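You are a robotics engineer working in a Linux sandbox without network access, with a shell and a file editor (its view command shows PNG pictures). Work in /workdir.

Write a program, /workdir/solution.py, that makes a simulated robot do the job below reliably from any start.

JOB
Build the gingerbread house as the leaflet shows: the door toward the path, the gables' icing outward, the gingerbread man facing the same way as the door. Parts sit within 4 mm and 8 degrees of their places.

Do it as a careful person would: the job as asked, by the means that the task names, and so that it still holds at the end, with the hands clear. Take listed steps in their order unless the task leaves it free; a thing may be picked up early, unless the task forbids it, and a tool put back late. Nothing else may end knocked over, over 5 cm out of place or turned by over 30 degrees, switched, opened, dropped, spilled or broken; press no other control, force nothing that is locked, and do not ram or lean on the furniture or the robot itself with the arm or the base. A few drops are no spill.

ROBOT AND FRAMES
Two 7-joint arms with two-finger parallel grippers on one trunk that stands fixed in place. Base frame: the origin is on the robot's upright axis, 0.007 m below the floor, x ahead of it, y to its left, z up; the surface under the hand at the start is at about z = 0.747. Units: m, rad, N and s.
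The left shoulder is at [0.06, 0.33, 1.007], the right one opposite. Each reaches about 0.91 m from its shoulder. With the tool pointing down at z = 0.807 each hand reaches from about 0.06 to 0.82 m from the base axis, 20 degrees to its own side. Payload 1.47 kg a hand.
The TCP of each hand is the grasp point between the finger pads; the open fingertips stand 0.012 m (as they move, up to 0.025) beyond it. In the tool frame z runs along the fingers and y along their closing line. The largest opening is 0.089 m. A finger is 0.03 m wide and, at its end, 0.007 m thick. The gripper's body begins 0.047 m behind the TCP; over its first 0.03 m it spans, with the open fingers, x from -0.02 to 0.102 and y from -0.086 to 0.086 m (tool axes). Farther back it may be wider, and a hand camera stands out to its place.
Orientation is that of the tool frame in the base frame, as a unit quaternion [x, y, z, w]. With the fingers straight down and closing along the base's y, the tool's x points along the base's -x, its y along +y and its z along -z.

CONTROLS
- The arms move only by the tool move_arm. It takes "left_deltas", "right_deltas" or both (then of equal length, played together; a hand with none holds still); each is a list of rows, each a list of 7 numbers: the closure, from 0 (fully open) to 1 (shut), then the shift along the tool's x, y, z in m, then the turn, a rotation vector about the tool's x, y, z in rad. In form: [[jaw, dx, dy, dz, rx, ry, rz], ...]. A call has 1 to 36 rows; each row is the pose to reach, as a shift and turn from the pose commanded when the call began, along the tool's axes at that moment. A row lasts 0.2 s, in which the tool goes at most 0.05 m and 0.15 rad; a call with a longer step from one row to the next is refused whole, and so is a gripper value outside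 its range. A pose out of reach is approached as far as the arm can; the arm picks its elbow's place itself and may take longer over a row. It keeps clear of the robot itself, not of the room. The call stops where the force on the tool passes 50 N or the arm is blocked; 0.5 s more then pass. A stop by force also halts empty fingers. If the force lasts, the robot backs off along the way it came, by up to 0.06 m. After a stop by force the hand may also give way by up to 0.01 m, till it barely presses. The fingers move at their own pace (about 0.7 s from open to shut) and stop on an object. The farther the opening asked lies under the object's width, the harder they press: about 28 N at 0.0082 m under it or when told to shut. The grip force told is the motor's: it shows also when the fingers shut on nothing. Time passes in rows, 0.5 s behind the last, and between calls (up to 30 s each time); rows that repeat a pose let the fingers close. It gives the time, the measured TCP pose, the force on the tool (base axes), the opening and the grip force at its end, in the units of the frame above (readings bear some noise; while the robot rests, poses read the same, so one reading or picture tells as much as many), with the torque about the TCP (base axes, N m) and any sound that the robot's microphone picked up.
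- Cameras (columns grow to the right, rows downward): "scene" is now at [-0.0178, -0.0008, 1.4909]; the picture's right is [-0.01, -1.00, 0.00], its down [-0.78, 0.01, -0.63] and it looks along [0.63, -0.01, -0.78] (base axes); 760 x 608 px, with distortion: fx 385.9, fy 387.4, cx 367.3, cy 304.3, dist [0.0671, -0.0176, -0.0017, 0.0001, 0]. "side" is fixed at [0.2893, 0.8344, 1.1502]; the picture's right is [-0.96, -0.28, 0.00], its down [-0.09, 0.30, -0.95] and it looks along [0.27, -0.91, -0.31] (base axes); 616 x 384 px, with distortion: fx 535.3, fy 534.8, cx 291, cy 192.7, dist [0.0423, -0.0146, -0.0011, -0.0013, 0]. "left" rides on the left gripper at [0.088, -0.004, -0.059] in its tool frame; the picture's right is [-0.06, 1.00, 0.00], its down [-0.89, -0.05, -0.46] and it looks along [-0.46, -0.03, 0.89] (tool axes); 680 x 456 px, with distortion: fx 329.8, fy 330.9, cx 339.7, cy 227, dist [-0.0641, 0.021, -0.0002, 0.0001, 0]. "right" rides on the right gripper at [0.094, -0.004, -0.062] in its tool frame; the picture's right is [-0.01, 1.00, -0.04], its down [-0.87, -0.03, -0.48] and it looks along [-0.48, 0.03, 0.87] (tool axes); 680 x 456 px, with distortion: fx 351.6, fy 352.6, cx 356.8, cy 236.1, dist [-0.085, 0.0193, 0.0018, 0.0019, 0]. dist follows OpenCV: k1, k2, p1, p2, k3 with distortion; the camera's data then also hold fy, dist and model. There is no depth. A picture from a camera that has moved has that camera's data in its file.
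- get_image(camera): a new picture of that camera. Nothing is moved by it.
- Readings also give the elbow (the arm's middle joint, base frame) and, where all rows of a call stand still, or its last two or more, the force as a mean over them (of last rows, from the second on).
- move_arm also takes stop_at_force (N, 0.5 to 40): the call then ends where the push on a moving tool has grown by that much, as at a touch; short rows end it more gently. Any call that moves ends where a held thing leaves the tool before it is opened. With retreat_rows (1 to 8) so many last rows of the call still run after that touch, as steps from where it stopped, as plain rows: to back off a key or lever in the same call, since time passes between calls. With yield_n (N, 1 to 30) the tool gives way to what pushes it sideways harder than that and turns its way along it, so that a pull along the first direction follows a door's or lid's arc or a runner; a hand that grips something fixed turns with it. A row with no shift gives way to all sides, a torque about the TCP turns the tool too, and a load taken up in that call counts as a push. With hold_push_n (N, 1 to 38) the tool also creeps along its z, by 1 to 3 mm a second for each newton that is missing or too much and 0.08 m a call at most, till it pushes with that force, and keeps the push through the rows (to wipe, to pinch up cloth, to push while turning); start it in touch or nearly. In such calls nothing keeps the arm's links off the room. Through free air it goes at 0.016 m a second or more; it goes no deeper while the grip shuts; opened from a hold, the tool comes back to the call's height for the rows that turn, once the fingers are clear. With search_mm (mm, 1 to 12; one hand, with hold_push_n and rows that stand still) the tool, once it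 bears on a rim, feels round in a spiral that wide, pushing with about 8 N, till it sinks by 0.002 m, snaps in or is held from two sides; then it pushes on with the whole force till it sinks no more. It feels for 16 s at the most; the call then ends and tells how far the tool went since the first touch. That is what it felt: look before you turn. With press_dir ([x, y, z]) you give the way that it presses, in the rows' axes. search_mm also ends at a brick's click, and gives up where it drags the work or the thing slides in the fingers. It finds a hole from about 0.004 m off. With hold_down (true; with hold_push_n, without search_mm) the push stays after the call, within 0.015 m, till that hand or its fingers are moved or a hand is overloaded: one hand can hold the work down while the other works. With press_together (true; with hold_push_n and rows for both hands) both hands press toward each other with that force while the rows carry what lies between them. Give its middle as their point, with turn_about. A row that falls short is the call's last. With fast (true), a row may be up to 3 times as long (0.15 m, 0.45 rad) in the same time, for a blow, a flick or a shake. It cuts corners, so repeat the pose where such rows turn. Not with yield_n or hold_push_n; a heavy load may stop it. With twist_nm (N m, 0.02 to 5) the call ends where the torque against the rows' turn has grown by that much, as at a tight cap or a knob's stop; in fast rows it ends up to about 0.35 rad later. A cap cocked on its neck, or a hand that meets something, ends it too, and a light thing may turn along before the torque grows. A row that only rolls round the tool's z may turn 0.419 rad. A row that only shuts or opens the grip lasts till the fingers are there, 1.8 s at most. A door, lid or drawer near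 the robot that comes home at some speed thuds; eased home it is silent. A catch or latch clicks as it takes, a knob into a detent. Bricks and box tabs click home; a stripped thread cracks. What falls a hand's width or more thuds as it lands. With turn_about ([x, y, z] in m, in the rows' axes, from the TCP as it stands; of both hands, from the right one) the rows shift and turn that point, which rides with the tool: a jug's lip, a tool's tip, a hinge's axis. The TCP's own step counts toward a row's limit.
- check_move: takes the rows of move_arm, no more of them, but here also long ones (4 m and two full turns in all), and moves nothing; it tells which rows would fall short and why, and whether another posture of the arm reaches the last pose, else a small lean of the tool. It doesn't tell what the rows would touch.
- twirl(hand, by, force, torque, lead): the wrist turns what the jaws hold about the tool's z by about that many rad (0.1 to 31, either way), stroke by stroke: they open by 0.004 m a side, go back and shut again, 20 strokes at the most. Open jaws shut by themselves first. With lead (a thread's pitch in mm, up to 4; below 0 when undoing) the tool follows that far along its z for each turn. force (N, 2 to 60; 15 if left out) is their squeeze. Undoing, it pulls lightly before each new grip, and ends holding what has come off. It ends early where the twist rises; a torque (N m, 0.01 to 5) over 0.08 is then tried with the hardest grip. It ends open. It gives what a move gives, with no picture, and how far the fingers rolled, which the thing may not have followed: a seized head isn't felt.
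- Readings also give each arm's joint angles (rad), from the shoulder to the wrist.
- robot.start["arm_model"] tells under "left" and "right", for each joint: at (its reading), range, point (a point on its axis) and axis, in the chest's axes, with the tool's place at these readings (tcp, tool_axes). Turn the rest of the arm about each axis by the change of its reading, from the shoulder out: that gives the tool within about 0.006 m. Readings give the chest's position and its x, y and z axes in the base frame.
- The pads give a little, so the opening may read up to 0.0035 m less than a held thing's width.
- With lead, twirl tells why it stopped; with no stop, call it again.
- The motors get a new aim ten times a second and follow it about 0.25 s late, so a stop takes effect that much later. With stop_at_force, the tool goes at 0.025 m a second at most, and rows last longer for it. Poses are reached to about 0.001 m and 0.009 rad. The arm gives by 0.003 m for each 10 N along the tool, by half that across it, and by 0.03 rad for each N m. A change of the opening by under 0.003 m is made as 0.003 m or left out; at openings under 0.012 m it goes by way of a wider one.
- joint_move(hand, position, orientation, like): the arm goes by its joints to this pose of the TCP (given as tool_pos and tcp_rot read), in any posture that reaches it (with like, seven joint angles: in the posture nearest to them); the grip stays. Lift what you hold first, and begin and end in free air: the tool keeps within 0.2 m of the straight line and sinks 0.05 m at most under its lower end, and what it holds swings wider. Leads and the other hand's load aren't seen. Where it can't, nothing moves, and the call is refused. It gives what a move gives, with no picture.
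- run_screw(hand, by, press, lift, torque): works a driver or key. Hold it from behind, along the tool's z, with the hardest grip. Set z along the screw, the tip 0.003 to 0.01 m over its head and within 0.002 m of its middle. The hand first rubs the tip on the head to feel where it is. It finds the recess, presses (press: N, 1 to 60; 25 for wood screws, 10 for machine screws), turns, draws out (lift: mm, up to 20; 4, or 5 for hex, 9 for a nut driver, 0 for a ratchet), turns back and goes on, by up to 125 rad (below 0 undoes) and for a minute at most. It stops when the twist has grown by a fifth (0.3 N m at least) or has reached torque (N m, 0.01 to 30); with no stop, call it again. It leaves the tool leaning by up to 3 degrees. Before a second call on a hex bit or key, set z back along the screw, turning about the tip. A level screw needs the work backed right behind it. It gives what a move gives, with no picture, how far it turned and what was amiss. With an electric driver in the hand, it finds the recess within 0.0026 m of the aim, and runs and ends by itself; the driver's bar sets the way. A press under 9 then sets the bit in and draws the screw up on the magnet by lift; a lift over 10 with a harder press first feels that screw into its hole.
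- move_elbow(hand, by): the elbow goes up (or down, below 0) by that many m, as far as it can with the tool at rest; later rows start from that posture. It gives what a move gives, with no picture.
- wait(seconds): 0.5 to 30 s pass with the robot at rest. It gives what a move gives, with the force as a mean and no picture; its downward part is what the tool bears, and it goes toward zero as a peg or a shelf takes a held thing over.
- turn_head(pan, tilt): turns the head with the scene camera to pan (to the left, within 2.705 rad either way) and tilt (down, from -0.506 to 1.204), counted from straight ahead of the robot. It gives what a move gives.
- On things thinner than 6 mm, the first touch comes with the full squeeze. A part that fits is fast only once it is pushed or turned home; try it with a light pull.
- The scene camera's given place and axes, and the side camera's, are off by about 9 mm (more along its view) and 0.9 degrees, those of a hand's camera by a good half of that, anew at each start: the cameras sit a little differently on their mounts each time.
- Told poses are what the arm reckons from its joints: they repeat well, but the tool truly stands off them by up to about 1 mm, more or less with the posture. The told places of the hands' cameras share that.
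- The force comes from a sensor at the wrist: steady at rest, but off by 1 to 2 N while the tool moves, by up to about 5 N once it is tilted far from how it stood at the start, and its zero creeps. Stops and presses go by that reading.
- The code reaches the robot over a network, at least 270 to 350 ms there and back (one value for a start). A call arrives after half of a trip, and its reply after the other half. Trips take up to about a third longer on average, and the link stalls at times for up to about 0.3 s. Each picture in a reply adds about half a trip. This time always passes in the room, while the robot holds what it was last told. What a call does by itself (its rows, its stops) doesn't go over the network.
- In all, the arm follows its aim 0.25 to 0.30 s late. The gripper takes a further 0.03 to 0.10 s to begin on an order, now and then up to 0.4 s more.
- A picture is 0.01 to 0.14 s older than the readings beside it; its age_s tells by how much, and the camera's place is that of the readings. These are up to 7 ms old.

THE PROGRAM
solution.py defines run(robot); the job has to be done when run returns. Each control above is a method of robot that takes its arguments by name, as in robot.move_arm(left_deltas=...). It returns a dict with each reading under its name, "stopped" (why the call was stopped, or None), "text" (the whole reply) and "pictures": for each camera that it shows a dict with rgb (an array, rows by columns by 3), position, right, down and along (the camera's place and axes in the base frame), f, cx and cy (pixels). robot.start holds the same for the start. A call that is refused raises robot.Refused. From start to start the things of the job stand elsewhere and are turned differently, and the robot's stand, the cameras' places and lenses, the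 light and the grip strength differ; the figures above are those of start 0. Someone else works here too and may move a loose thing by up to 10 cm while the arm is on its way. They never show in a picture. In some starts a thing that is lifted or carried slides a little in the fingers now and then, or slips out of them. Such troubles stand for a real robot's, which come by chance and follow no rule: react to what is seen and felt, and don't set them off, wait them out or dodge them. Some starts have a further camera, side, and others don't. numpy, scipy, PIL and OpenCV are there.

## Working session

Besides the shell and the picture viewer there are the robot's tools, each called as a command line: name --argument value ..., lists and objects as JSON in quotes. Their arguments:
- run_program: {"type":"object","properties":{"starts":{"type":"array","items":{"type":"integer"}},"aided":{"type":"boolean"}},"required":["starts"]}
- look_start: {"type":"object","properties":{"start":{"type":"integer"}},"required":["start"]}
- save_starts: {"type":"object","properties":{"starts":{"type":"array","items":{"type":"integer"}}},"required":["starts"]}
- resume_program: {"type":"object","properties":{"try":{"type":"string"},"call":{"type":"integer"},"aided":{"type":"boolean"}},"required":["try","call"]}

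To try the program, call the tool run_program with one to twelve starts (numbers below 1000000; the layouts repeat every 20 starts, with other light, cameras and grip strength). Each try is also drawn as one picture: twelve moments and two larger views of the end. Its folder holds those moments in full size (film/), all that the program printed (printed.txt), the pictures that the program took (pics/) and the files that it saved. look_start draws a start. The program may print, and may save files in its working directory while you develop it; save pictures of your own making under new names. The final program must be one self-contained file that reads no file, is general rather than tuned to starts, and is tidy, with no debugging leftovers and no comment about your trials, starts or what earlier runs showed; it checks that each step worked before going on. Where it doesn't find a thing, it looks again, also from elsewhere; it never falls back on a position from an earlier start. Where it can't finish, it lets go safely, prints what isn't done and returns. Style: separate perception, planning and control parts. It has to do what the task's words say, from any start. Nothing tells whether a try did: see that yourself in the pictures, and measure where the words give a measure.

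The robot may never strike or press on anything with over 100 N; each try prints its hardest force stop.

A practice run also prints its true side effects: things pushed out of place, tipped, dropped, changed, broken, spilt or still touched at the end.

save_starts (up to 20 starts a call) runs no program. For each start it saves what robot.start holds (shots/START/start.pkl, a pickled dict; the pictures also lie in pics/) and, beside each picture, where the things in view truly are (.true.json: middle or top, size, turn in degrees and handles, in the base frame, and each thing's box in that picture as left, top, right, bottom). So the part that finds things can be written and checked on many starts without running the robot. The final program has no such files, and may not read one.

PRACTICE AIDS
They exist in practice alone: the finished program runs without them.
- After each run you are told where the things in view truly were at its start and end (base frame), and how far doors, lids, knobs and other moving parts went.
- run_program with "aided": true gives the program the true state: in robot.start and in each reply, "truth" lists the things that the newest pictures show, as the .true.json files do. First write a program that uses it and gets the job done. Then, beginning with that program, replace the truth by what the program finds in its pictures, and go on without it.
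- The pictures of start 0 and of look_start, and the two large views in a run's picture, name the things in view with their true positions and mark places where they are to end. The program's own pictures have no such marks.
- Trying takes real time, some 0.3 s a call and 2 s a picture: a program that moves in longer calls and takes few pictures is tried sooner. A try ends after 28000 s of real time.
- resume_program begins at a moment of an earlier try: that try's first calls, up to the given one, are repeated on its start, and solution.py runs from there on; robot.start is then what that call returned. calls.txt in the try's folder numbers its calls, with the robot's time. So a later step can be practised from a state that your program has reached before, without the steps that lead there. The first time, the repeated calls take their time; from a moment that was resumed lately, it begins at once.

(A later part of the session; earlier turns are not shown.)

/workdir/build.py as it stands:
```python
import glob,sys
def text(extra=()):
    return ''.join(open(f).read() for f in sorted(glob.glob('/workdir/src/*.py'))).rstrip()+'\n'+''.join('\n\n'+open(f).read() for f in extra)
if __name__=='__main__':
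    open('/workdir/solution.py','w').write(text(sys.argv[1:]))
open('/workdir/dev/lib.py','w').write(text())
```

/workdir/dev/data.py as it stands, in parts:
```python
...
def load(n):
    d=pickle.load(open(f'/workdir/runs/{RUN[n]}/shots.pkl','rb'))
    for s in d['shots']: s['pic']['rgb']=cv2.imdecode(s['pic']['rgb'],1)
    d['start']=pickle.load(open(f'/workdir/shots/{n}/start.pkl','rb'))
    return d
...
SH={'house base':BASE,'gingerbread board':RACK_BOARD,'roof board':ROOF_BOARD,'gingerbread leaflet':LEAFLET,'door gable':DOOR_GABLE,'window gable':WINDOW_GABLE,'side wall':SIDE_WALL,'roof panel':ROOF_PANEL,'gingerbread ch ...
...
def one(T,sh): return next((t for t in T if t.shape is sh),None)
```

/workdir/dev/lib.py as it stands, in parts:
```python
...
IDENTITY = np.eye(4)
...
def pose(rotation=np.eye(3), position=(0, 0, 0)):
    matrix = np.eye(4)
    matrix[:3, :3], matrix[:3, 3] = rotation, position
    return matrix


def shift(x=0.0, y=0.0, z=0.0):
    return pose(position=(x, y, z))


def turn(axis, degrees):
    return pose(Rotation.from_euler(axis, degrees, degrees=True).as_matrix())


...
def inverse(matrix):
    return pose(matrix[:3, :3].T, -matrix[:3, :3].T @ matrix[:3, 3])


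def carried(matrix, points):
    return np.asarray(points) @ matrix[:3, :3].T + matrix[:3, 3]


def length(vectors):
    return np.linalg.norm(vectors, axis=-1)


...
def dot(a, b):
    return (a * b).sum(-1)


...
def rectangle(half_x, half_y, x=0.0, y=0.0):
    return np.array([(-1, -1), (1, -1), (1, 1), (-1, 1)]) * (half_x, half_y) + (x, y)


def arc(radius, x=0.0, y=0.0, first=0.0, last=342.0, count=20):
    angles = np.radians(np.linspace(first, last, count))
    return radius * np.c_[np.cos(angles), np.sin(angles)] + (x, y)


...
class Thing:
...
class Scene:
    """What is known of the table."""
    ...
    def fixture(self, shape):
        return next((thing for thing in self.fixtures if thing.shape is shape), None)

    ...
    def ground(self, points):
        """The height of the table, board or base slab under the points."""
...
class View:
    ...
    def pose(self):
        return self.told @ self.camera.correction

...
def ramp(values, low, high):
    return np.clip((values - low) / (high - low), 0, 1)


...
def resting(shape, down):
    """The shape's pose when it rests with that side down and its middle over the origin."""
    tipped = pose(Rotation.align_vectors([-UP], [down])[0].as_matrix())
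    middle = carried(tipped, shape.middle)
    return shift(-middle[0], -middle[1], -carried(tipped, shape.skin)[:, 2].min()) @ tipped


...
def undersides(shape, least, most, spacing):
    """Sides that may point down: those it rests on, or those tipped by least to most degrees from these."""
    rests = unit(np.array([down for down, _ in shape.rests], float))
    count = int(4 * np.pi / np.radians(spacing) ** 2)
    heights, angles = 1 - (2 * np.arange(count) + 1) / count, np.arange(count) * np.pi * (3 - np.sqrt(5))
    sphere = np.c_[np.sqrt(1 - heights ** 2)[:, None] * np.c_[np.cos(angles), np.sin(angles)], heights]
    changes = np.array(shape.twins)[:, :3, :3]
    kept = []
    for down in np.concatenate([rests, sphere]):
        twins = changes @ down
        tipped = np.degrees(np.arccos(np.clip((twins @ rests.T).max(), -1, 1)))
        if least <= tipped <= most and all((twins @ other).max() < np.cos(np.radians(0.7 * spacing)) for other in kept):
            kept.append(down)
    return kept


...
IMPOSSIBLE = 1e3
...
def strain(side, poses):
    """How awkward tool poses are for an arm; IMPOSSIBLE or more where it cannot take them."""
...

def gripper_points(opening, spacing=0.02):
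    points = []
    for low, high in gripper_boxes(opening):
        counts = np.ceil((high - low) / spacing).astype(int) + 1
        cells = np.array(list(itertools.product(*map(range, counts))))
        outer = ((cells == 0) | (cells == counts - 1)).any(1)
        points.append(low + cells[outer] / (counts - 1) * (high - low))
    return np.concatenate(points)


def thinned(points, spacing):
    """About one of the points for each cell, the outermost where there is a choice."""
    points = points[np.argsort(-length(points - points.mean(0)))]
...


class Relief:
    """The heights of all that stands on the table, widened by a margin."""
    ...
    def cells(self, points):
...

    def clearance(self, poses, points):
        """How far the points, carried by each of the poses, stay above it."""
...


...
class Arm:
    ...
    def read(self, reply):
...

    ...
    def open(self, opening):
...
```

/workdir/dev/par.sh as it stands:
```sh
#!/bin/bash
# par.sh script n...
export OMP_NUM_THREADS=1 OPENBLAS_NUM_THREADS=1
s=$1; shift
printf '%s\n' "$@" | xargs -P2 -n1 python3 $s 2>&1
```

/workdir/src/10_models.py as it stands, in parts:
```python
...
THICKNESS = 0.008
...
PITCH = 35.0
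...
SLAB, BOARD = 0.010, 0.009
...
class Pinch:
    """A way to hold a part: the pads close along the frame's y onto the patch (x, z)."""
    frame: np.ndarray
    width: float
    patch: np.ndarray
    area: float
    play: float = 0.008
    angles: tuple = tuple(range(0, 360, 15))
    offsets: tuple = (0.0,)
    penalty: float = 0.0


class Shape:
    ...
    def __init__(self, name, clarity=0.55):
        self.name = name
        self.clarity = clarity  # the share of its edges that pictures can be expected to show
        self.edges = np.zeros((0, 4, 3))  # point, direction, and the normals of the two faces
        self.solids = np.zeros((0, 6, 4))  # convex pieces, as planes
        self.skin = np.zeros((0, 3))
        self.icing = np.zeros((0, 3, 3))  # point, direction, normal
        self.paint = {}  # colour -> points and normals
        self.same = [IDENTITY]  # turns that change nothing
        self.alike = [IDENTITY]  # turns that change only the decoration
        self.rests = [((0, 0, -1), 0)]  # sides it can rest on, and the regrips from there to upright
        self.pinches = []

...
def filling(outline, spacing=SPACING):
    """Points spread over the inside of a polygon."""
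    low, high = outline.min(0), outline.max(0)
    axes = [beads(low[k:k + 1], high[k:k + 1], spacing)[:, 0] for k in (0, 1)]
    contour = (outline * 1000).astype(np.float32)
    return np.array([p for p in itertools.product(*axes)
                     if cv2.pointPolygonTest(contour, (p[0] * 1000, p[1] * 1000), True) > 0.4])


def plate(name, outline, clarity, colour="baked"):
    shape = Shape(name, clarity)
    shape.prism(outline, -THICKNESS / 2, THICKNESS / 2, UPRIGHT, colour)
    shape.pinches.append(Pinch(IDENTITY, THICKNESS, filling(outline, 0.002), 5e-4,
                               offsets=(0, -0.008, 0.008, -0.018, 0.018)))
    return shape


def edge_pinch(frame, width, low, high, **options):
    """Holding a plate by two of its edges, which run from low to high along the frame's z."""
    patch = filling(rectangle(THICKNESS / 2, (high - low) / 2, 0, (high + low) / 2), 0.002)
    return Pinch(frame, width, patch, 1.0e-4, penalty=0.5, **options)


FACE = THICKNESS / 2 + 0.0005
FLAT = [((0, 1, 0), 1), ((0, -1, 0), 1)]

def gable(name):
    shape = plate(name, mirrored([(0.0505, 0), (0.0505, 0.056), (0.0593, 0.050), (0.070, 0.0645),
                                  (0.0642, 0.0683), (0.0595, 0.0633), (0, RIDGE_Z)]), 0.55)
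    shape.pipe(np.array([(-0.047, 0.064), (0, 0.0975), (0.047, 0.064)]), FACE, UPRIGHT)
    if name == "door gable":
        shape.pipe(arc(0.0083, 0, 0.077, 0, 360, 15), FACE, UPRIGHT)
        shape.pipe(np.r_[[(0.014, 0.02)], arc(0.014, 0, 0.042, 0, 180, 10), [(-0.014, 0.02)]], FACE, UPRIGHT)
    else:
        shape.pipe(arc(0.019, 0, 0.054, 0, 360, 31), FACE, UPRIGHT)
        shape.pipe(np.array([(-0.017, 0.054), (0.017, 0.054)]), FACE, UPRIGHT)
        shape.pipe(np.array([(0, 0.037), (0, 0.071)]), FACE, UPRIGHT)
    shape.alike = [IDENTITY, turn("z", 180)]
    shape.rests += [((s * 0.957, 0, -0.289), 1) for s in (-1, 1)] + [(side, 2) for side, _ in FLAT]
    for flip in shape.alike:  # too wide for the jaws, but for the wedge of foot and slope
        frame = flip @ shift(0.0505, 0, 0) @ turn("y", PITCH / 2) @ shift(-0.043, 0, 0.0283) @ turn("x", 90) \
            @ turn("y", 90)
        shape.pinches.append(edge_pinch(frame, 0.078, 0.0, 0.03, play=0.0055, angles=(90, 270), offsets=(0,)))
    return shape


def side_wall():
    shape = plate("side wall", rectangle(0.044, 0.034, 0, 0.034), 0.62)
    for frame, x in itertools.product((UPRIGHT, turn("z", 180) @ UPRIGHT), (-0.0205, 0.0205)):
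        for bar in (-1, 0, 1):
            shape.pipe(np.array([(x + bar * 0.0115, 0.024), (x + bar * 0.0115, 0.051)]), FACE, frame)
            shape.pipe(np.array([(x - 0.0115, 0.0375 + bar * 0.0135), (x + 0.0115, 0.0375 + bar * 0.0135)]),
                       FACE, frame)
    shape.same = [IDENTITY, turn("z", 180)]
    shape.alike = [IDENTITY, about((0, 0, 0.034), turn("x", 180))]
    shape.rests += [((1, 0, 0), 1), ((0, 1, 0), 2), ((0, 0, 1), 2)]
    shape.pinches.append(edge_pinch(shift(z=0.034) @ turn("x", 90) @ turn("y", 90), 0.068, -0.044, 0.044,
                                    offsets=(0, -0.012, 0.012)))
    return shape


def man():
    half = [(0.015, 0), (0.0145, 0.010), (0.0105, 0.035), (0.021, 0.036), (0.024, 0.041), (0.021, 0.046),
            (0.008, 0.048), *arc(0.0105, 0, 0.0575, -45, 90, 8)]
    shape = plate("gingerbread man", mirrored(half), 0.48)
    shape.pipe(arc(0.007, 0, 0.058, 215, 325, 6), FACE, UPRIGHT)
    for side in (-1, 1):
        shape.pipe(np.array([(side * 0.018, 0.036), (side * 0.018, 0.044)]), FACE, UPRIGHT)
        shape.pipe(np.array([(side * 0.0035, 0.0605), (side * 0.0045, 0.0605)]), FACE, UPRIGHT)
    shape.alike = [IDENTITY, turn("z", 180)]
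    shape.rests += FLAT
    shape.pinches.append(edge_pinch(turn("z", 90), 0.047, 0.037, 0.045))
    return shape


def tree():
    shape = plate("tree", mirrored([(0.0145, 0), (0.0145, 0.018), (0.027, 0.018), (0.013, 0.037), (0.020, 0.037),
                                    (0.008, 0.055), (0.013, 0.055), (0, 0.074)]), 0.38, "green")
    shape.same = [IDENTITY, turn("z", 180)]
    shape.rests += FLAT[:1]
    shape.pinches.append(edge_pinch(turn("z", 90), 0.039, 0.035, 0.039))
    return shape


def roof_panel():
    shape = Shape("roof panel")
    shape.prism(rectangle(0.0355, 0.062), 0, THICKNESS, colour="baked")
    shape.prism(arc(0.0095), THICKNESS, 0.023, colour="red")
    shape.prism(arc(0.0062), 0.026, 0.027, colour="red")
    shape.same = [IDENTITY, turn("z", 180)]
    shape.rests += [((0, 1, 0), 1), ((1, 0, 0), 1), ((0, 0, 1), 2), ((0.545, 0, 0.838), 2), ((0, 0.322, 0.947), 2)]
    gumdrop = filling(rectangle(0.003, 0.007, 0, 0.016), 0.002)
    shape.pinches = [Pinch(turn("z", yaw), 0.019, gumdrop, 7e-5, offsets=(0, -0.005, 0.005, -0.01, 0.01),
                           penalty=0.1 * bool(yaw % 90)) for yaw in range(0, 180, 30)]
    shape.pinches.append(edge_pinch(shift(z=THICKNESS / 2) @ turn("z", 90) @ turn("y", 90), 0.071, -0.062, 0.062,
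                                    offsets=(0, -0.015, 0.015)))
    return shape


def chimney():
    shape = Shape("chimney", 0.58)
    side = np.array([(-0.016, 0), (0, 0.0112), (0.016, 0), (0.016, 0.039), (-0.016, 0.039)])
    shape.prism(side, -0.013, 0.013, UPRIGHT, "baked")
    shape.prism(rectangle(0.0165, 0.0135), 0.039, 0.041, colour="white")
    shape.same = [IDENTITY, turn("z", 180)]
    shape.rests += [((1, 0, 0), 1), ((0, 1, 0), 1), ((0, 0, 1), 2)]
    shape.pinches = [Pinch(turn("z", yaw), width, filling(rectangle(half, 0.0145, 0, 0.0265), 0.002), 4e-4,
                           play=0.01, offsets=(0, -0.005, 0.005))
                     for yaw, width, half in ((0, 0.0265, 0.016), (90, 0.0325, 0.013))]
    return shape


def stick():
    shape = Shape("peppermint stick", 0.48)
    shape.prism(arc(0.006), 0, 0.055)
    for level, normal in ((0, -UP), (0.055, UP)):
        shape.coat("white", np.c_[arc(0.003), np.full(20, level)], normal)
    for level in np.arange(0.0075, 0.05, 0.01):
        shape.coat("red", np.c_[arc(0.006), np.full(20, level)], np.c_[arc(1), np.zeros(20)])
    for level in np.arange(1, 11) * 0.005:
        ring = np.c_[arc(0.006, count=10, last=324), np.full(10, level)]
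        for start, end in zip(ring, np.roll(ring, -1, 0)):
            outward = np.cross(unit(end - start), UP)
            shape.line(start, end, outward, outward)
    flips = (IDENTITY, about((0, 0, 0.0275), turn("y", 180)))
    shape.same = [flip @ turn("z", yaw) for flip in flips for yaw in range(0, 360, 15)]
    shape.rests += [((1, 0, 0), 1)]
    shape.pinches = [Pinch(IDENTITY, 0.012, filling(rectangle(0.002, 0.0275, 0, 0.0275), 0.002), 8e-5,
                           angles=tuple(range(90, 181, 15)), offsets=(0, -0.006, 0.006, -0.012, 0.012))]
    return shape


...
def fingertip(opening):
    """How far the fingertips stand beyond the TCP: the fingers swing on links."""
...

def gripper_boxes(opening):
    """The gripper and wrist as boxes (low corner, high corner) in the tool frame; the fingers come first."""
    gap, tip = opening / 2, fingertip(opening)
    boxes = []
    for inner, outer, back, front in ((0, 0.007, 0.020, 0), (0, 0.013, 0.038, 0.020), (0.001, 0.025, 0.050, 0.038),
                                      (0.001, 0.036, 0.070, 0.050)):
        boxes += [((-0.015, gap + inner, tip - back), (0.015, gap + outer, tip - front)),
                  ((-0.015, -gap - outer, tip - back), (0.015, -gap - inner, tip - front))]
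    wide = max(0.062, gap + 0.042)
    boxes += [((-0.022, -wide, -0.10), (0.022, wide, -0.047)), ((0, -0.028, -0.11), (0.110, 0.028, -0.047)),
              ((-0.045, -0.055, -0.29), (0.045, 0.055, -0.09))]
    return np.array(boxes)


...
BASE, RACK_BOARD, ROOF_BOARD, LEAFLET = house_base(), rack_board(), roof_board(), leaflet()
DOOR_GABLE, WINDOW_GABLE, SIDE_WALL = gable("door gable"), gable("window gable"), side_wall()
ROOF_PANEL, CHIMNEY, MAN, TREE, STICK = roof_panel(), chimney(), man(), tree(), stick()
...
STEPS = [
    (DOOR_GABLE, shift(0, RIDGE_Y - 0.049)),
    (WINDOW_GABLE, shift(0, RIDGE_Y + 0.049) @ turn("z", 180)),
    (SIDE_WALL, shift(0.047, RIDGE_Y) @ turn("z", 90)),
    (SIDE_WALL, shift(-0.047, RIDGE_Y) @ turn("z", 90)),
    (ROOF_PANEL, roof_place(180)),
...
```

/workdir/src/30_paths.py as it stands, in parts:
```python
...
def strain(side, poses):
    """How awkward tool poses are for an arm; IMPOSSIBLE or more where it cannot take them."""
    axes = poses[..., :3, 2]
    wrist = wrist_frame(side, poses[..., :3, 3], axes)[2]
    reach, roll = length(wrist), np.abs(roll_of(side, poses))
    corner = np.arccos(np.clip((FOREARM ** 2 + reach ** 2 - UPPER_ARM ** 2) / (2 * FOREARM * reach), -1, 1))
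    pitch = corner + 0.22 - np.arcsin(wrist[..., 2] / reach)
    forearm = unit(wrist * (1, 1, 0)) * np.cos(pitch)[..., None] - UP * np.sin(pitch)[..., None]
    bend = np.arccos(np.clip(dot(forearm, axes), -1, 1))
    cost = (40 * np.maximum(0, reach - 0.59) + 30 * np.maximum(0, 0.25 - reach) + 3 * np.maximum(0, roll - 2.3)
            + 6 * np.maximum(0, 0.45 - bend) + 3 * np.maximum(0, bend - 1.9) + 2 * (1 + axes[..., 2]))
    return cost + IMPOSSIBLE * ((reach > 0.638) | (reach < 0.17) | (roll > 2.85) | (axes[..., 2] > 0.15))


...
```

```bash
cd /workdir && python3 - <<'E'
import re
p='src/10_models.py';s=open(p).read()
s=s.replace('''    """A way to hold a part: the pads close along the frame's y onto the patch (x, z)."""
    frame: np.ndarray
    width: float
    patch: np.ndarray
    area: float
    play: float = 0.008
    angles: tuple = tuple(range(0, 360, 15))
    offsets: tuple = (0.0,)
    penalty: float = 0.0
''','''    """A way to hold a part: the pads close along the frame's y and cover one of the areas of the outline (x, z)."""
    frame: np.ndarray
    width: float
    outline: np.ndarray
    areas: tuple
    offsets: tuple
    angles: range = range(0, 360, 15)
    play: float = 0.006
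    penalty: float = 0.0
''')
s=s.replace('''    shape.pinches.append(Pinch(IDENTITY, THICKNESS, filling(outline, 0.002), 5e-4,
                               offsets=(0, -0.008, 0.008, -0.018, 0.018)))
''','''    shape.pinches.append(Pinch(IDENTITY, THICKNESS, outline, (5.5e-4, 3.3e-4), (0, -0.008, 0.008, -0.018, 0.018)))
''')
s=s.replace('''def edge_pinch(frame, width, low, high, **options):
    """Holding a plate by two of its edges, which run from low to high along the frame's z."""
    patch = filling(rectangle(THICKNESS / 2, (high - low) / 2, 0, (high + low) / 2), 0.002)
    return Pinch(frame, width, patch, 1.0e-4, penalty=0.5, **options)
''','''def edge_pinch(frame, width, low, high, offsets=(0, -0.007, 0.007, -0.011, 0.011, -0.015, 0.015), **options):
    """Holding a plate by two of its edges, which run from low to high along the frame's z."""
    outline = rectangle(THICKNESS / 2, (high - low) / 2, 0, (high + low) / 2)
    return Pinch(frame, width, outline, (0.006 * min(high - low, 0.03), 3.3e-5), offsets, penalty=1.0, **options)
''')
s=s.replace('''        frame = flip @ shift(0.0505, 0, 0) @ turn("y", PITCH / 2) @ shift(-0.043, 0, 0.0283) @ turn("x", 90) \\
            @ turn("y", 90)
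        shape.pinches.append(edge_pinch(frame, 0.078, 0.0, 0.03, play=0.0055, angles=(90, 270), offsets=(0,)))
''','''        frame = flip @ shift(x=0.15) @ turn("y", PITCH / 2) @ turn("x", 90) @ turn("y", 90)
        shape.pinches.append(edge_pinch(frame, 0.08, -0.126, -0.096, (0,), angles=range(90, 360, 180), play=0.0045))
''')
s=s.replace('''    shape.pinches.append(edge_pinch(shift(z=0.034) @ turn("x", 90) @ turn("y", 90), 0.068, -0.044, 0.044,
                                    offsets=(0, -0.012, 0.012)))
''','''    shape.pinches.append(edge_pinch(shift(z=0.034) @ turn("x", 90) @ turn("y", 90), 0.068, -0.044, 0.044))
''')
s=s.replace('''edge_pinch(turn("z", 90), 0.047, 0.037, 0.045)''','''edge_pinch(turn("z", 90), 0.048, 0.037, 0.045)''')
s=s.replace('''edge_pinch(turn("z", 90), 0.039, 0.035, 0.039)''','''edge_pinch(turn("z", 90), 0.040, 0.033, 0.041)''')
s=s.replace('''    gumdrop = filling(rectangle(0.003, 0.007, 0, 0.016), 0.002)
    shape.pinches = [Pinch(turn("z", yaw), 0.019, gumdrop, 7e-5, offsets=(0, -0.005, 0.005, -0.01, 0.01),
                           penalty=0.1 * bool(yaw % 90)) for yaw in range(0, 180, 30)]
    shape.pinches.append(edge_pinch(shift(z=THICKNESS / 2) @ turn("z", 90) @ turn("y", 90), 0.071, -0.062, 0.062,
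                                    offsets=(0, -0.015, 0.015)))
''','''    gumdrop = rectangle(0.003, 0.0075, 0, 0.0155)
    shape.pinches = [Pinch(turn("z", yaw), 0.019, gumdrop, (7.5e-5, 5.5e-5), (0, -0.006, 0.006, -0.012, 0.012),
                           range(120, 241, 15), penalty=0.2 * bool(yaw % 90)) for yaw in range(0, 180, 30)]
    shape.pinches.append(edge_pinch(shift(z=THICKNESS / 2) @ turn("z", 90) @ turn("y", 90), 0.071, -0.062, 0.062))
''')
s=s.replace('''    shape.pinches = [Pinch(turn("z", yaw), width, filling(rectangle(half, 0.0145, 0, 0.0265), 0.002), 4e-4,
                           play=0.01, offsets=(0, -0.005, 0.005))
                     for yaw, width, half in ((0, 0.0265, 0.016), (90, 0.0325, 0.013))]
''','''    shape.pinches = [Pinch(turn("z", yaw), width, rectangle(half, 0.0145, 0, 0.0265), (4.5e-4, 2.5e-4),
                           (0, -0.005, 0.005), play=0.008)
                     for yaw, width, half in ((0, 0.0265, 0.016), (90, 0.0325, 0.013))]
''')
s=s.replace('''    shape.pinches = [Pinch(IDENTITY, 0.012, filling(rectangle(0.002, 0.0275, 0, 0.0275), 0.002), 8e-5,
                           angles=tuple(range(90, 181, 15)), offsets=(0, -0.006, 0.006, -0.012, 0.012))]
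''','''    shape.pinches = [Pinch(IDENTITY, 0.012, rectangle(0.002, 0.0275, 0, 0.0275), (8.5e-5, 3e-5),
                           (0, -0.006, 0.006, -0.012, 0.012), range(90, 181, 15))]
''')
s=s.replace('''for yaw in range(0, 360, 15)]
    shape.rests += [((1, 0, 0), 1)]''','''for yaw in range(0, 360, 30)]
    shape.rests += [((1, 0, 0), 1)]''')
open(p,'w').write(s)
E
cat > src/35_grips.py <<'E'


HOVER = 0.055  # how far the tool stands back from a grip, before and after it
LIFT = 0.017  # enough to leave a rack, groove or cup
REGRIP = 5.0


@dataclass(eq=False)
class Grip:
    """The tool's pose in the part's frame, the width between the pads, and the opening that frees it."""
    tool: np.ndarray
    width: float
    opening: float
    penalty: float


@dataclass(eq=False)
class Move:
    """A part is taken where it is and comes down along the entry; all are poses of the part."""
    side: str
    grip: Grip
    origin: np.ndarray
    entry: list
    final: bool


def gaps(points, tool, opening):
    """How far the fingers, and the gripper's body, stay from the points."""
    boxes = gripper_boxes(opening)
    local = carried(inverse(tool), points)
    local = local[((local > boxes.min((0, 1)) - 0.012) & (local < boxes.max((0, 1)) + 0.012)).all(1)]
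    outside = np.maximum(np.maximum(boxes[:, :1] - local, local - boxes[:, 1:]), 0)
    distances = np.sqrt(dot(outside, outside).min(1, initial=1.0))
    return distances[:-3].min(), distances[-3:].min()


def floor_gaps(tool, opening, level):
    """How far the fingers, and the gripper's body, stay above the level."""
    heights = (gripper_boxes(opening) * tool[2, :3]).min(1).sum(1) + tool[2, 3] - level
    return heights[:-3].min(), heights[-3:].min()


def crowding(finger, body):
    if finger < 0.001 or body < 0.004:
        return IMPOSSIBLE
    return 1.5 * ramp(finger, 0.004, 0.001) + 2 * ramp(body, 0.012, 0.004)


@cache
def grips(shape):
    found, cell = [], 0.001
    for pinch in shape.pinches:
        patch = np.insert(filling(pinch.outline, cell), 1, 0, axis=1)
        opening = pinch.width + 2 * pinch.play
        for angle, offset in itertools.product(pinch.angles, pinch.offsets):
            frame = pose(position=patch.mean(0)) @ turn("y", angle) @ shift(x=offset)
            local = carried(inverse(frame), patch)
            local = local[np.abs(local[:, 0]) < 0.015]
            local = local[np.argsort(local[:, 2])]
            for rank, area in enumerate(pinch.areas):
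                covered = local[:round(area / cell ** 2)]
                if len(covered) < round(area / cell ** 2):
                    continue
                tool = pinch.frame @ frame @ shift(z=covered[-1, 2] + cell / 2 - fingertip(pinch.width))
                penalty = pinch.penalty + 0.7 * rank + 25 * abs(covered[:, 0].mean() + offset) + 5 * abs(offset)
                found += [Grip(way, pinch.width, opening, penalty) for way in (tool, tool @ turn("z", 180))
                          if min(gaps(shape.skin, way, opening)) > 0.0012
                          and min(gaps(shape.skin, way, pinch.width + 0.003)) > 0.0004]
    return found


def strains(side, tools):
    return np.maximum(strain(side, tools), strain(side, tools @ shift(z=-HOVER)))


def holding_costs(scene, part, way):
    """For each arm: the cost of each grip along a way that ends where the part rests, turned in each same way."""
    options = grips(part.shape)
    tools = np.array(way)[:, None, None] @ np.array(part.shape.same)[:, None] @ np.array([g.tool for g in options])
    awkward = {side: np.maximum(strain(side, tools).max(0), strains(side, tools[-1])) for side in SHOULDERS}
    points, middle = scene.points(without=[part]), carried(way[-1], part.shape.middle)
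    distances = length(points - middle)
    points = np.concatenate([points[distances < 0.09], thinned(points[distances < 0.38], 0.008)])
    crowded = np.full(tools.shape[1:3], IMPOSSIBLE)
    for same, k in np.argwhere(np.minimum(*awkward.values()) < IMPOSSIBLE):
        grip, poses = options[k], tools[:, same, k]
        states = [(poses[-1], grip.opening), (poses[-1] @ shift(z=-HOVER), grip.opening),
                  *((tool, grip.width) for tool in poses)]
        cost = max(crowding(*floor_gaps(tool, opening, scene.table)) for tool, opening in states)
        for tool, opening in states:
            cost = cost if cost >= IMPOSSIBLE else max(cost, crowding(*gaps(points, tool, opening)))
        crowded[same, k] = cost
    return {side: awkward[side] + crowded for side in SHOULDERS}


def free_spots(scene, near, count=14):
    """Free level places among the fixtures, where there is sure to be table."""
    hull = cv2.convexHull(np.concatenate([thing.points[:, :2] for thing in scene.fixtures]).astype(np.float32))
    grid = np.array([(x, y, 0) for x in np.arange(0.25, 0.8, 0.015) for y in np.arange(-0.6, 0.6, 0.015)
                     if cv2.pointPolygonTest(hull, (x, y), True) > 0.03])
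    grid[:, 2] = scene.ground(grid)
    rooms = np.zeros(len(grid))
    for margin in (0.03, 0.04, 0.05, 0.065, 0.08):
        relief = Relief(scene, margin)
        level = scene.ground(grid[:, None] + np.insert(arc(margin - 0.01), 2, 0, axis=1)).min(1) > grid[:, 2] - 0.002
        rooms[level & (relief.heights[relief.cells(grid)] < grid[:, 2] + 0.002)] = margin
    spots = []
    for k in np.argsort(0.1 * length(grid - near) - rooms):
        if rooms[k] and len(spots) < count and all(length(grid[k] - spot) > 0.06 for spot in spots):
            spots.append(grid[k])
    return spots


def resting_costs(scene, part):
    """Poses in which the part can be set down for a while, and for each arm the cost of each grip in each."""
    shape, options = part.shape, grips(part.shape)
    rest = Scene(scene.table, scene.fixtures, [other for other in scene.parts if other is not part], scene.unseen)
    spots, yaws = free_spots(rest, part.middle), [turn("z", yaw) for yaw in range(0, 360, 20)]
    around, under = Relief(rest, 0.02), Relief(rest, 0.004)
    places, costs = [], {side: [] for side in SHOULDERS}
    for down in shape.stands:
        tipped = resting(shape, down)
        skin = carried(tipped, shape.skin)
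        poses = np.array([pose(position=spot) @ yaw for spot in spots for yaw in yaws]).reshape(-1, 4, 4)
        feet = skin[skin[:, 2] < 0.001] @ poses[:, :3, :3].transpose(0, 2, 1) + poses[:, None, :3, 3]
        poses = poses[(around.clearance(poses, thinned(skin, 0.008)) > -0.002)
                      & (np.abs(scene.ground(feet) - feet[..., 2]).max(1) < 0.002)] @ tipped
        crowded = np.full((len(poses), len(options)), IMPOSSIBLE)
        for k, grip in enumerate(options):
            cost = crowding(*floor_gaps(tipped @ grip.tool, grip.width, 0.0))
            if cost < IMPOSSIBLE:
                clear = under.clearance(poses @ grip.tool, gripper_points(grip.opening)) > 0.0005
                crowded[clear, k] = cost
        free = np.nonzero(crowded < IMPOSSIBLE)
        tools = poses[free[0]] @ np.array([grip.tool for grip in options])[free[1]]
        for side in SHOULDERS:
            costs[side].append(crowded + 3 * length(poses[:, :3, 3] - part.middle)[:, None])
            costs[side][-1][free] += strains(side, tools)
        places.append(poses)
    return np.concatenate(places), {side: np.concatenate(costs[side]) for side in SHOULDERS}


def lowered(place):
    return [shift(z=LIFT) @ place, place]


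def entry_to(shape, base, place):
    """The way in to a place on the base. A wall has little room between the gables: it comes from the side, turned."""
    way, outward = lowered(place), np.sign(place[0, 3])
    if shape is SIDE_WALL:
        way = [shift(x=0.055 * outward) @ way[0] @ turn("z", 25), way[0] @ turn("z", 25), *way]
    if shape in (MAN, TREE):
        way = [shift(0.014 * outward, -0.022) @ way[0], *way]
    return [base.pose @ step for step in way]


def moves(scene, part, entry):
    """Moves that bring the part nearer to the end of the entry, the best first, with their costs."""
    shape, options = part.shape, grips(part.shape)
    penalties = np.array([grip.penalty for grip in options])
    taking, giving = holding_costs(scene, part, lowered(part.pose)), holding_costs(scene, part, entry)
    direct = {side: taking[side].min(0) + penalties + giving[side].min(0) for side in SHOULDERS}

    def move(side, k, way, final):
        return Move(side, options[k], part.pose @ shape.same[taking[side][:, k].argmin()], way, final)

    found = [(direct[side][k], move(side, k, [step @ shape.same[giving[side][:, k].argmin()] for step in entry], True))
             for side in SHOULDERS for k in np.flatnonzero(direct[side] < IMPOSSIBLE)]
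    found.sort(key=lambda item: item[0])
    while found and found[0][0] < REGRIP + 1:
        yield found.pop(0)

    places, costs = resting_costs(scene, part)
    onward = {side: giving[side].min(0) for side in SHOULDERS}
    for _ in range(4 * bool(len(places))):
        worth = REGRIP + np.min([(costs[side] + penalties + onward[side]).min(1) for side in SHOULDERS], 0)
        onward = {side: np.minimum(onward[side], (costs[side] + worth[:, None]).min(0)) for side in SHOULDERS}
    for side in SHOULDERS if len(places) else ():
        totals = taking[side].min(0) + penalties + costs[side] + worth[:, None]
        found += [(totals[place, k], move(side, k, lowered(places[place]), False))
                  for place, k in enumerate(totals.argmin(1)) if totals[place, k] < IMPOSSIBLE]
    yield from sorted(found, key=lambda item: item[0])
E
python3 - <<'E'
p='/workdir/src/10_models.py';s=open(p).read()
s=s.replace('''        self.rests = [((0, 0, -1), 0)]  # sides it can rest on, and the regrips from there to upright
''','''        self.stands = [(0, 0, -1)]  # sides it can be set down on
        self.lies = []  # other sides it can rest on
''')
s=s.replace('''FLAT = [((0, 1, 0), 1), ((0, -1, 0), 1)]''','''FLAT = [(0, 1, 0), (0, -1, 0)]''')
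s=s.replace('''    shape.rests += [((s * 0.957, 0, -0.289), 1) for s in (-1, 1)] + [(side, 2) for side, _ in FLAT]
''','''    shape.stands += [(-0.957, 0, -0.289), (0.957, 0, -0.289)]
    shape.lies = FLAT
''')
s=s.replace('''    shape.rests += [((1, 0, 0), 1), ((0, 1, 0), 2), ((0, 0, 1), 2)]
    shape.pinches.append''','''    shape.stands += [(1, 0, 0), (-1, 0, 0)]
    shape.lies = [*FLAT, (0, 0, 1)]
    shape.pinches.append''')
s=s.replace('''    shape.rests += FLAT
''','''    shape.lies = FLAT
''').replace('''    shape.rests += FLAT[:1]
''','''    shape.lies = FLAT
''')
s=s.replace('''    shape.rests += [((0, 1, 0), 1), ((1, 0, 0), 1), ((0, 0, 1), 2), ((0.545, 0, 0.838), 2), ((0, 0.322, 0.947), 2)]
''','''    shape.stands += [(0, 1, 0), (0, -1, 0)]
    shape.lies = [(1, 0, 0), (0, 0, 1), (0.545, 0, 0.838), (0, 0.322, 0.947)]
''')
s=s.replace('''    shape.rests += [((1, 0, 0), 1), ((0, 1, 0), 1), ((0, 0, 1), 2)]
''','''    shape.stands += [(1, 0, 0), (-1, 0, 0), *FLAT]
    shape.lies = [(0, 0, 1)]
''')
s=s.replace('''    shape.rests += [((1, 0, 0), 1)]
''','''    shape.lies = [(1, 0, 0)]
''')
s=s.replace('''def gripper_boxes(opening):''','''@cache
def gripper_boxes(opening):''')
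s=s.replace('''(contour, (p[0] * 1000, p[1] * 1000), True) > 0.4])''','''(contour, (p[0] * 1000, p[1] * 1000), True) > 0.2])''')
open(p,'w').write(s)
p='/workdir/src/20_perception.py';s=open(p).read()
s=s.replace("np.array([down for down, _ in shape.rests], float)","np.array(shape.stands + shape.lies, float)")
open(p,'w').write(s)
p='/workdir/src/30_paths.py';s=open(p).read()
s=s.replace("def gripper_points(","@cache\ndef gripper_points(")
open(p,'w').write(s)
E
python3 build.py && cat > dev/t_plan.py <<'E'
from data import *
import time
F=pickle.load(open('fit.pkl','rb'))
def scene_of(n):
    T=[Thing(SH[t['name']],P) for t,P in F[n]]
    B,c=pickle.load(open('/workdir/dev/cal.pkl','rb'))[n]
    one(T,BASE).pose=B
    return Scene(B[2,3]-SLAB,[t for t in T if not t.shape.pinches],[t for t in T if t.shape.pinches],0.0)
def desc(m):
    T=m.origin@m.grip.tool;U=m.entry[-1]@m.grip.tool
    return '%s w%.0f pen%.1f tilt %.0f>%.0f %s'%(m.side[0],m.grip.width*1e3,m.grip.penalty,np.degrees(np.arccos(-T[2,2].clip(-1,1))),np.degrees(np.arccos(-U[2,2].clip(-1,1))),'' if m.final else 'REGRIP'+str(m.entry[-1][:3,3]))
if __name__=='__main__':
  for n in map(int,sys.argv[1:]):
    sc=scene_of(n);loose=list(sc.parts);o=[];t0=time.time()
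    for sh,place in STEPS:
        part=next((p for p in loose if p.shape is sh),None)
        if part is None: o.append('nopart');continue
        loose.remove(part)
        for it in range(4):
            c,m=next(moves(sc,part,entry_to(sh,sc.fixture(BASE),place)),(None,None))
            if m is None: o.append(sh.name[-4:]+' NONE');part.pose=sc.fixture(BASE).pose@place;break
            o.append('%s %.1f %s'%(sh.name[-4:],c,desc(m)));part.pose=m.entry[-1]
            if m.final: break
    print(n,' | '.join(o),'%.0fs'%(time.time()-t0),flush=True)
E
cd dev && python3 -c "
from lib import *
import time
for sh in (DOOR_GABLE,SIDE_WALL,ROOF_PANEL,CHIMNEY,MAN,TREE,STICK):
    t=time.time();g=grips(sh);b=min((x for x in g if x.tool[2,2]<-.999),key=lambda x:x.penalty)
    import collections
    print(sh.name,len(g),collections.Counter(round(x.width,4) for x in g),'tip',carried(b.tool,[0,0,fingertip(b.width)]).round(4),round(b.penalty,2),round(time.time()-t,1))
" && ./par.sh t_plan.py 3 10
```

```text
door gable 496 Counter({0.008: 480, 0.08: 16}) tip [-0.     0.     0.081] 0.0 0.3
side wall 1144 Counter({0.068: 664, 0.008: 480}) tip [-0.     0.     0.049] 0.0 0.6
roof panel 964 Counter({0.071: 648, 0.019: 316}) tip [0.   0.   0.01] 0.0 1.5
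chimney 576 Counter({0.0265: 288, 0.0325: 288}) tip [-0.     0.     0.026] 0.0 0.3
gingerbread man 968 Counter({0.048: 488, 0.008: 480}) tip [-0.    0.    0.04] 0.0 0.4
tree 722 Counter({0.008: 480, 0.04: 242}) tip [-0.     0.     0.041] 0.0 0.4
peppermint stick 140 Counter({0.012: 140}) tip [-0.     0.     0.033] 0.0 0.0
10 able 0.2 l w8 pen0.0 tilt 15>15  | able 0.5 l w8 pen0.0 tilt 30>30  | wall 0.3 r w8 pen0.2 tilt 15>15  | wall 0.3 l w8 pen0.2 tilt 15>15  | anel 1.7 r w19 pen1.0 tilt 30>17  | anel 0.5 r w19 pen0.3 tilt 15>23  | mney 0.8 r w32 pen0.0 tilt 15>15  |  man 0.0 r w8 pen0.0 tilt 0>0  | tree 0.0 l w8 pen0.0 tilt 1>0  | tick 0.0 r w12 pen0.0 tilt 0>0  | tick 0.1 r w12 pen0.1 tilt 0>0  27s
3 able 0.0 l w8 pen0.0 tilt 0>0  | able 0.0 l w8 pen0.0 tilt 1>0  | wall 0.0 r w8 pen0.0 tilt 0>0  | wall 0.0 l w8 pen0.0 tilt 0>0  | anel 0.3 r w19 pen0.1 tilt 14>20  | anel 0.3 r w19 pen0.1 tilt 14>20  | mney 0.0 r w26 pen0.0 tilt 0>0  |  man 0.0 r w8 pen0.0 tilt 0>0  | tree 0.0 r w8 pen0.0 tilt 0>0  | tick 0.0 r w12 pen0.0 tilt 0>0  | tick 0.3 r w12 pen0.1 tilt 15>15  31s
```

```bash
cd /workdir && python3 - <<'E'
p='/workdir/src/30_paths.py';s=open(p).read()
s=s.replace('''    cost = (40 * np.maximum(0, reach - 0.59) + 30 * np.maximum(0, 0.25 - reach) + 3 * np.maximum(0, roll - 2.3)
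            + 6 * np.maximum(0, 0.45 - bend) + 3 * np.maximum(0, bend - 1.9) + 2 * (1 + axes[..., 2]))
''','''    across = -np.sign(SHOULDERS[side][1]) * (poses[..., 1, 3] - 0.15 * axes[..., 1])
    cost = (40 * np.maximum(0, reach - 0.59) + 30 * np.maximum(0, 0.25 - reach) + 3 * np.maximum(0, roll - 2.3)
            + 6 * np.maximum(0, 0.45 - bend) + 3 * np.maximum(0, bend - 1.9) + 2 * (1 + axes[..., 2])
            + 4 * np.maximum(0, across - 0.05))
''')
open(p,'w').write(s)
E
python3 build.py; cd dev; cat > t_plan2.py <<'E'
from t_plan import *
for n in map(int,sys.argv[1:]):
    sc=scene_of(n);loose=list(sc.parts);rng=np.random.default_rng(n)
    for k,(sh,place) in enumerate(STEPS):
        part=next((p for p in loose if p.shape is sh),None);loose.remove(part)
        for down in (sh.stands[1:]+sh.lies if k in(0,2,4,6,7,8,9) else ()):
            o=[];t0=time.time();sc.parts.remove(part);sp=free_spots(sc,part.middle);sc.parts.append(part)
            for _ in range(100):
                part.pose=pose(position=sp[rng.integers(len(sp))])@turn('z',rng.uniform(0,360))@resting(sh,down)
                if Relief(sc,.01,[part]).clearance(part.pose,sh.skin)>-.002: break
            p0=part.middle
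            for it in range(5):
                c,m=next(moves(sc,part,entry_to(sh,sc.fixture(BASE),place)),(None,None))
                if m is None: o.append(' NONE');break
                o.append('%.1f %s'%(c,desc(m)));part.pose=m.entry[-1]
                if m.final: break
            print(n,sh.name[-6:],down,p0,' | '.join(o),'%.0fs'%(time.time()-t0),flush=True)
        part.pose=sc.fixture(BASE).pose@place
E
./par.sh t_plan2.py 3 10
```

```text
10  gable (-0.957, 0, -0.289) [ 0.52 -0.15  0.81] 1.1 r w8 pen0.1 tilt 13>60  1s
3  gable (-0.957, 0, -0.289) [ 0.34 -0.01  0.81] 1.0 r w8 pen0.0 tilt 28>45  1s
3  gable (0.957, 0, -0.289) [ 0.34 -0.09  0.81] 1.1 r w8 pen0.0 tilt 58>15  1s
10  gable (0.957, 0, -0.289) [ 0.48 -0.03  0.81] 0.8 l w8 pen0.0 tilt 43>30  1s
10  gable (0, 1, 0) [0.76 0.2  0.75]  NONE 2s
3  gable (0, 1, 0) [0.63 0.23 0.75] 9.9 l w80 pen1.7 tilt 0>90 REGRIP[0.66 0.2  0.79] | 0.8 l w8 pen0.0 tilt 43>30  2s
10  gable (0, -1, 0) [ 0.46 -0.04  0.75] 9.9 r w80 pen1.7 tilt 0>90 REGRIP[ 0.48 -0.06  0.79] | 0.8 r w8 pen0.0 tilt 43>30  2s
3  gable (0, -1, 0) [0.63 0.23 0.75] 10.0 l w80 pen1.7 tilt 0>90 REGRIP[0.65 0.18 0.79] | 0.8 l w8 pen0.0 tilt 43>30  2s
3 e wall (1, 0, 0) [ 0.64 -0.12  0.79] 4.1 r w8 pen0.7 tilt 75>15  2s
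3 e wall (-1, 0, 0) [0.63 0.23 0.79] 1.9 l w8 pen0.2 tilt 75>15  1s
10 e wall (1, 0, 0) [ 0.52 -0.15  0.79] 6.9 r w8 pen0.1 tilt 45>45 REGRIP[ 0.54 -0.15  0.74] | 0.3 r w8 pen0.2 tilt 15>15  5s
3 e wall (0, 1, 0) [0.63 0.23 0.75] 11.0 l w68 pen1.8 tilt 60>30 REGRIP[0.65 0.2  0.79] | 2.5 l w8 pen0.7 tilt 75>15  4s
10 e wall (-1, 0, 0) [ 0.48 -0.15  0.79] 6.9 r w8 pen0.1 tilt 45>45 REGRIP[ 0.48 -0.13  0.74] | 0.3 r w8 pen0.2 tilt 15>15  4s
3 e wall (0, -1, 0) [0.63 0.23 0.75] 11.1 l w68 pen1.8 tilt 15>75 REGRIP[0.72 0.22 0.79] | 3.3 l w8 pen0.2 tilt 75>15  4s
10 e wall (0, 1, 0) [0.46 0.03 0.75] 13.3 r w68 pen1.8 tilt 15>75 REGRIP[0.47 0.06 0.79] | 5.1 r w8 pen0.5 tilt 90>0  4s
10 e wall (0, -1, 0) [ 0.48 -0.03  0.75] 13.2 r w68 pen1.8 tilt 15>75 REGRIP[ 0.49 -0.04  0.79] | 4.3 r w8 pen0.5 tilt 90>0  4s
3 e wall (0, 0, 1) [ 0.34 -0.09  0.78] 8.3 r w8 pen0.1 tilt 30>60 REGRIP[ 0.31 -0.07  0.79] | 2.4 r w8 pen0.7 tilt 75>15  5s
10 e wall (0, 0, 1) [0.46 0.03 0.78] 10.8 l w8 pen0.1 tilt 45>45 REGRIP[0.47 0.06 0.79] | 5.1 r w8 pen0.5 tilt 90>0  4s
3  panel (0, 1, 0) [0.63 0.09 0.81] 2.2 l w19 pen0.8 tilt 45>55  4s
10  panel (0, 1, 0) [ 0.54 -0.36  0.82] 3.0 r w19 pen1.0 tilt 64>33  4s
3  panel (0, -1, 0) [0.39 0.08 0.82] 2.5 r w19 pen0.8 tilt 30>66  3s
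10  panel (0, -1, 0) [ 0.46 -0.04  0.81] 2.2 l w19 pen0.8 tilt 45>55  2s
3  panel (1, 0, 0) [ 0.64 -0.15  0.78] 1.4 r w19 pen0.8 tilt 45>10  2s
10  panel (1, 0, 0) [ 0.46 -0.04  0.78] 1.9 l w19 pen1.0 tilt 52>21  2s
3  panel (0, 0, 1) [ 0.4  -0.24  0.77] 9.7 r w71 pen1.0 tilt 45>45 REGRIP[ 0.4  -0.23  0.82] | 2.4 r w19 pen0.8 tilt 30>66  8s
10  panel (0, 0, 1) [0.46 0.02 0.76] 9.5 r w71 pen1.0 tilt 45>45 REGRIP[0.46 0.   0.81] | 2.2 l w19 pen0.8 tilt 45>55  7s
3  panel (0.545, 0, 0.838) [0.61 0.17 0.76] 15.0 l w71 pen1.9 tilt 33>90 REGRIP[0.62 0.24 0.81] | 2.2 l w19 pen1.0 tilt 41>49  7s
10  panel (0.545, 0, 0.838) [ 0.57 -0.3   0.77] 13.7 r w71 pen1.7 tilt 33>90 REGRIP[ 0.56 -0.29  0.82] | 2.3 r w19 pen0.8 tilt 30>66  7s
3  panel (0, 0.322, 0.947) [ 0.4  -0.24  0.77] 9.2 r w71 pen1.0 tilt 26>45 REGRIP[ 0.4  -0.25  0.82] | 2.1 l w19 pen0.1 tilt 75>38  8s
10  panel (0, 0.322, 0.947) [0.72 0.24 0.76] 11.0 l w71 pen1.2 tilt 56>15 REGRIP[0.47 0.03 0.81] | 2.0 l w19 pen0.1 tilt 75>38  6s
3 himney (1, 0, 0) [ 0.58 -0.24  0.77] 1.2 r w26 pen0.0 tilt 45>45  2s
10 himney (1, 0, 0) [ 0.69 -0.27  0.77] 3.6 r w26 pen0.0 tilt 0>90  2s
10 himney (-1, 0, 0) [0.67 0.09 0.77] 1.2 l w26 pen0.0 tilt 45>45  2s
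3 himney (-1, 0, 0) [ 0.51 -0.22  0.77] 1.6 r w26 pen0.0 tilt 15>75  2s
3 himney (0, 1, 0) [ 0.4  -0.31  0.77] 3.0 r w32 pen0.8 tilt 0>90  2s
10 himney (0, 1, 0) [0.67 0.09 0.77]  NONE 4s
3 himney (0, -1, 0) [0.39 0.08 0.77] 3.0 l w32 pen0.8 tilt 0>90  2s
10 himney (0, -1, 0) [ 0.55 -0.36  0.77] 1.3 r w32 pen0.1 tilt 30>60  2s
3 himney (0, 0, 1) [ 0.4  -0.31  0.78] 8.3 r w26 pen0.7 tilt 30>60 REGRIP[ 0.4  -0.29  0.77] | 1.2 r w26 pen0.0 tilt 45>45  7s
10 himney (0, 0, 1) [0.48 0.09 0.76] 7.8 l w26 pen0.1 tilt 60>30 REGRIP[0.49 0.1  0.76] | 1.2 l w26 pen0.0 tilt 45>45  6s
10 ad man (0, 1, 0) [ 0.55 -0.36  0.76] 4.5 r w48 pen1.8 tilt 15>75  1s
3 ad man (0, 1, 0) [0.51 0.11 0.76]  NONE 3s
3 ad man (0, -1, 0) [0.61 0.17 0.75]  NONE 3s
10 ad man (0, -1, 0) [ 0.49 -0.15  0.75] 9.7 l w48 pen1.8 tilt 15>75 REGRIP[ 0.49 -0.15  0.74] | 0.0 r w8 pen0.0 tilt 0>0  4s
10 tree (0, 1, 0) [0.46 0.03 0.75] 5.2 r w40 pen1.0 tilt 0>90  2s
3 tree (0, 1, 0) [0.61 0.11 0.75]  NONE 4s
10 tree (0, -1, 0) [0.76 0.2  0.75] 4.7 l w40 pen1.8 tilt 30>60  1s
3 tree (0, -1, 0) [0.61 0.11 0.75] 6.1 l w40 pen1.8 tilt 45>45  3s
10  stick (1, 0, 0) [ 0.57 -0.25  0.76] 2.3 r w12 pen0.8 tilt 60>30  3s
3  stick (1, 0, 0) [ 0.34 -0.09  0.75] 2.8 r w12 pen0.8 tilt 60>30  3s
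```

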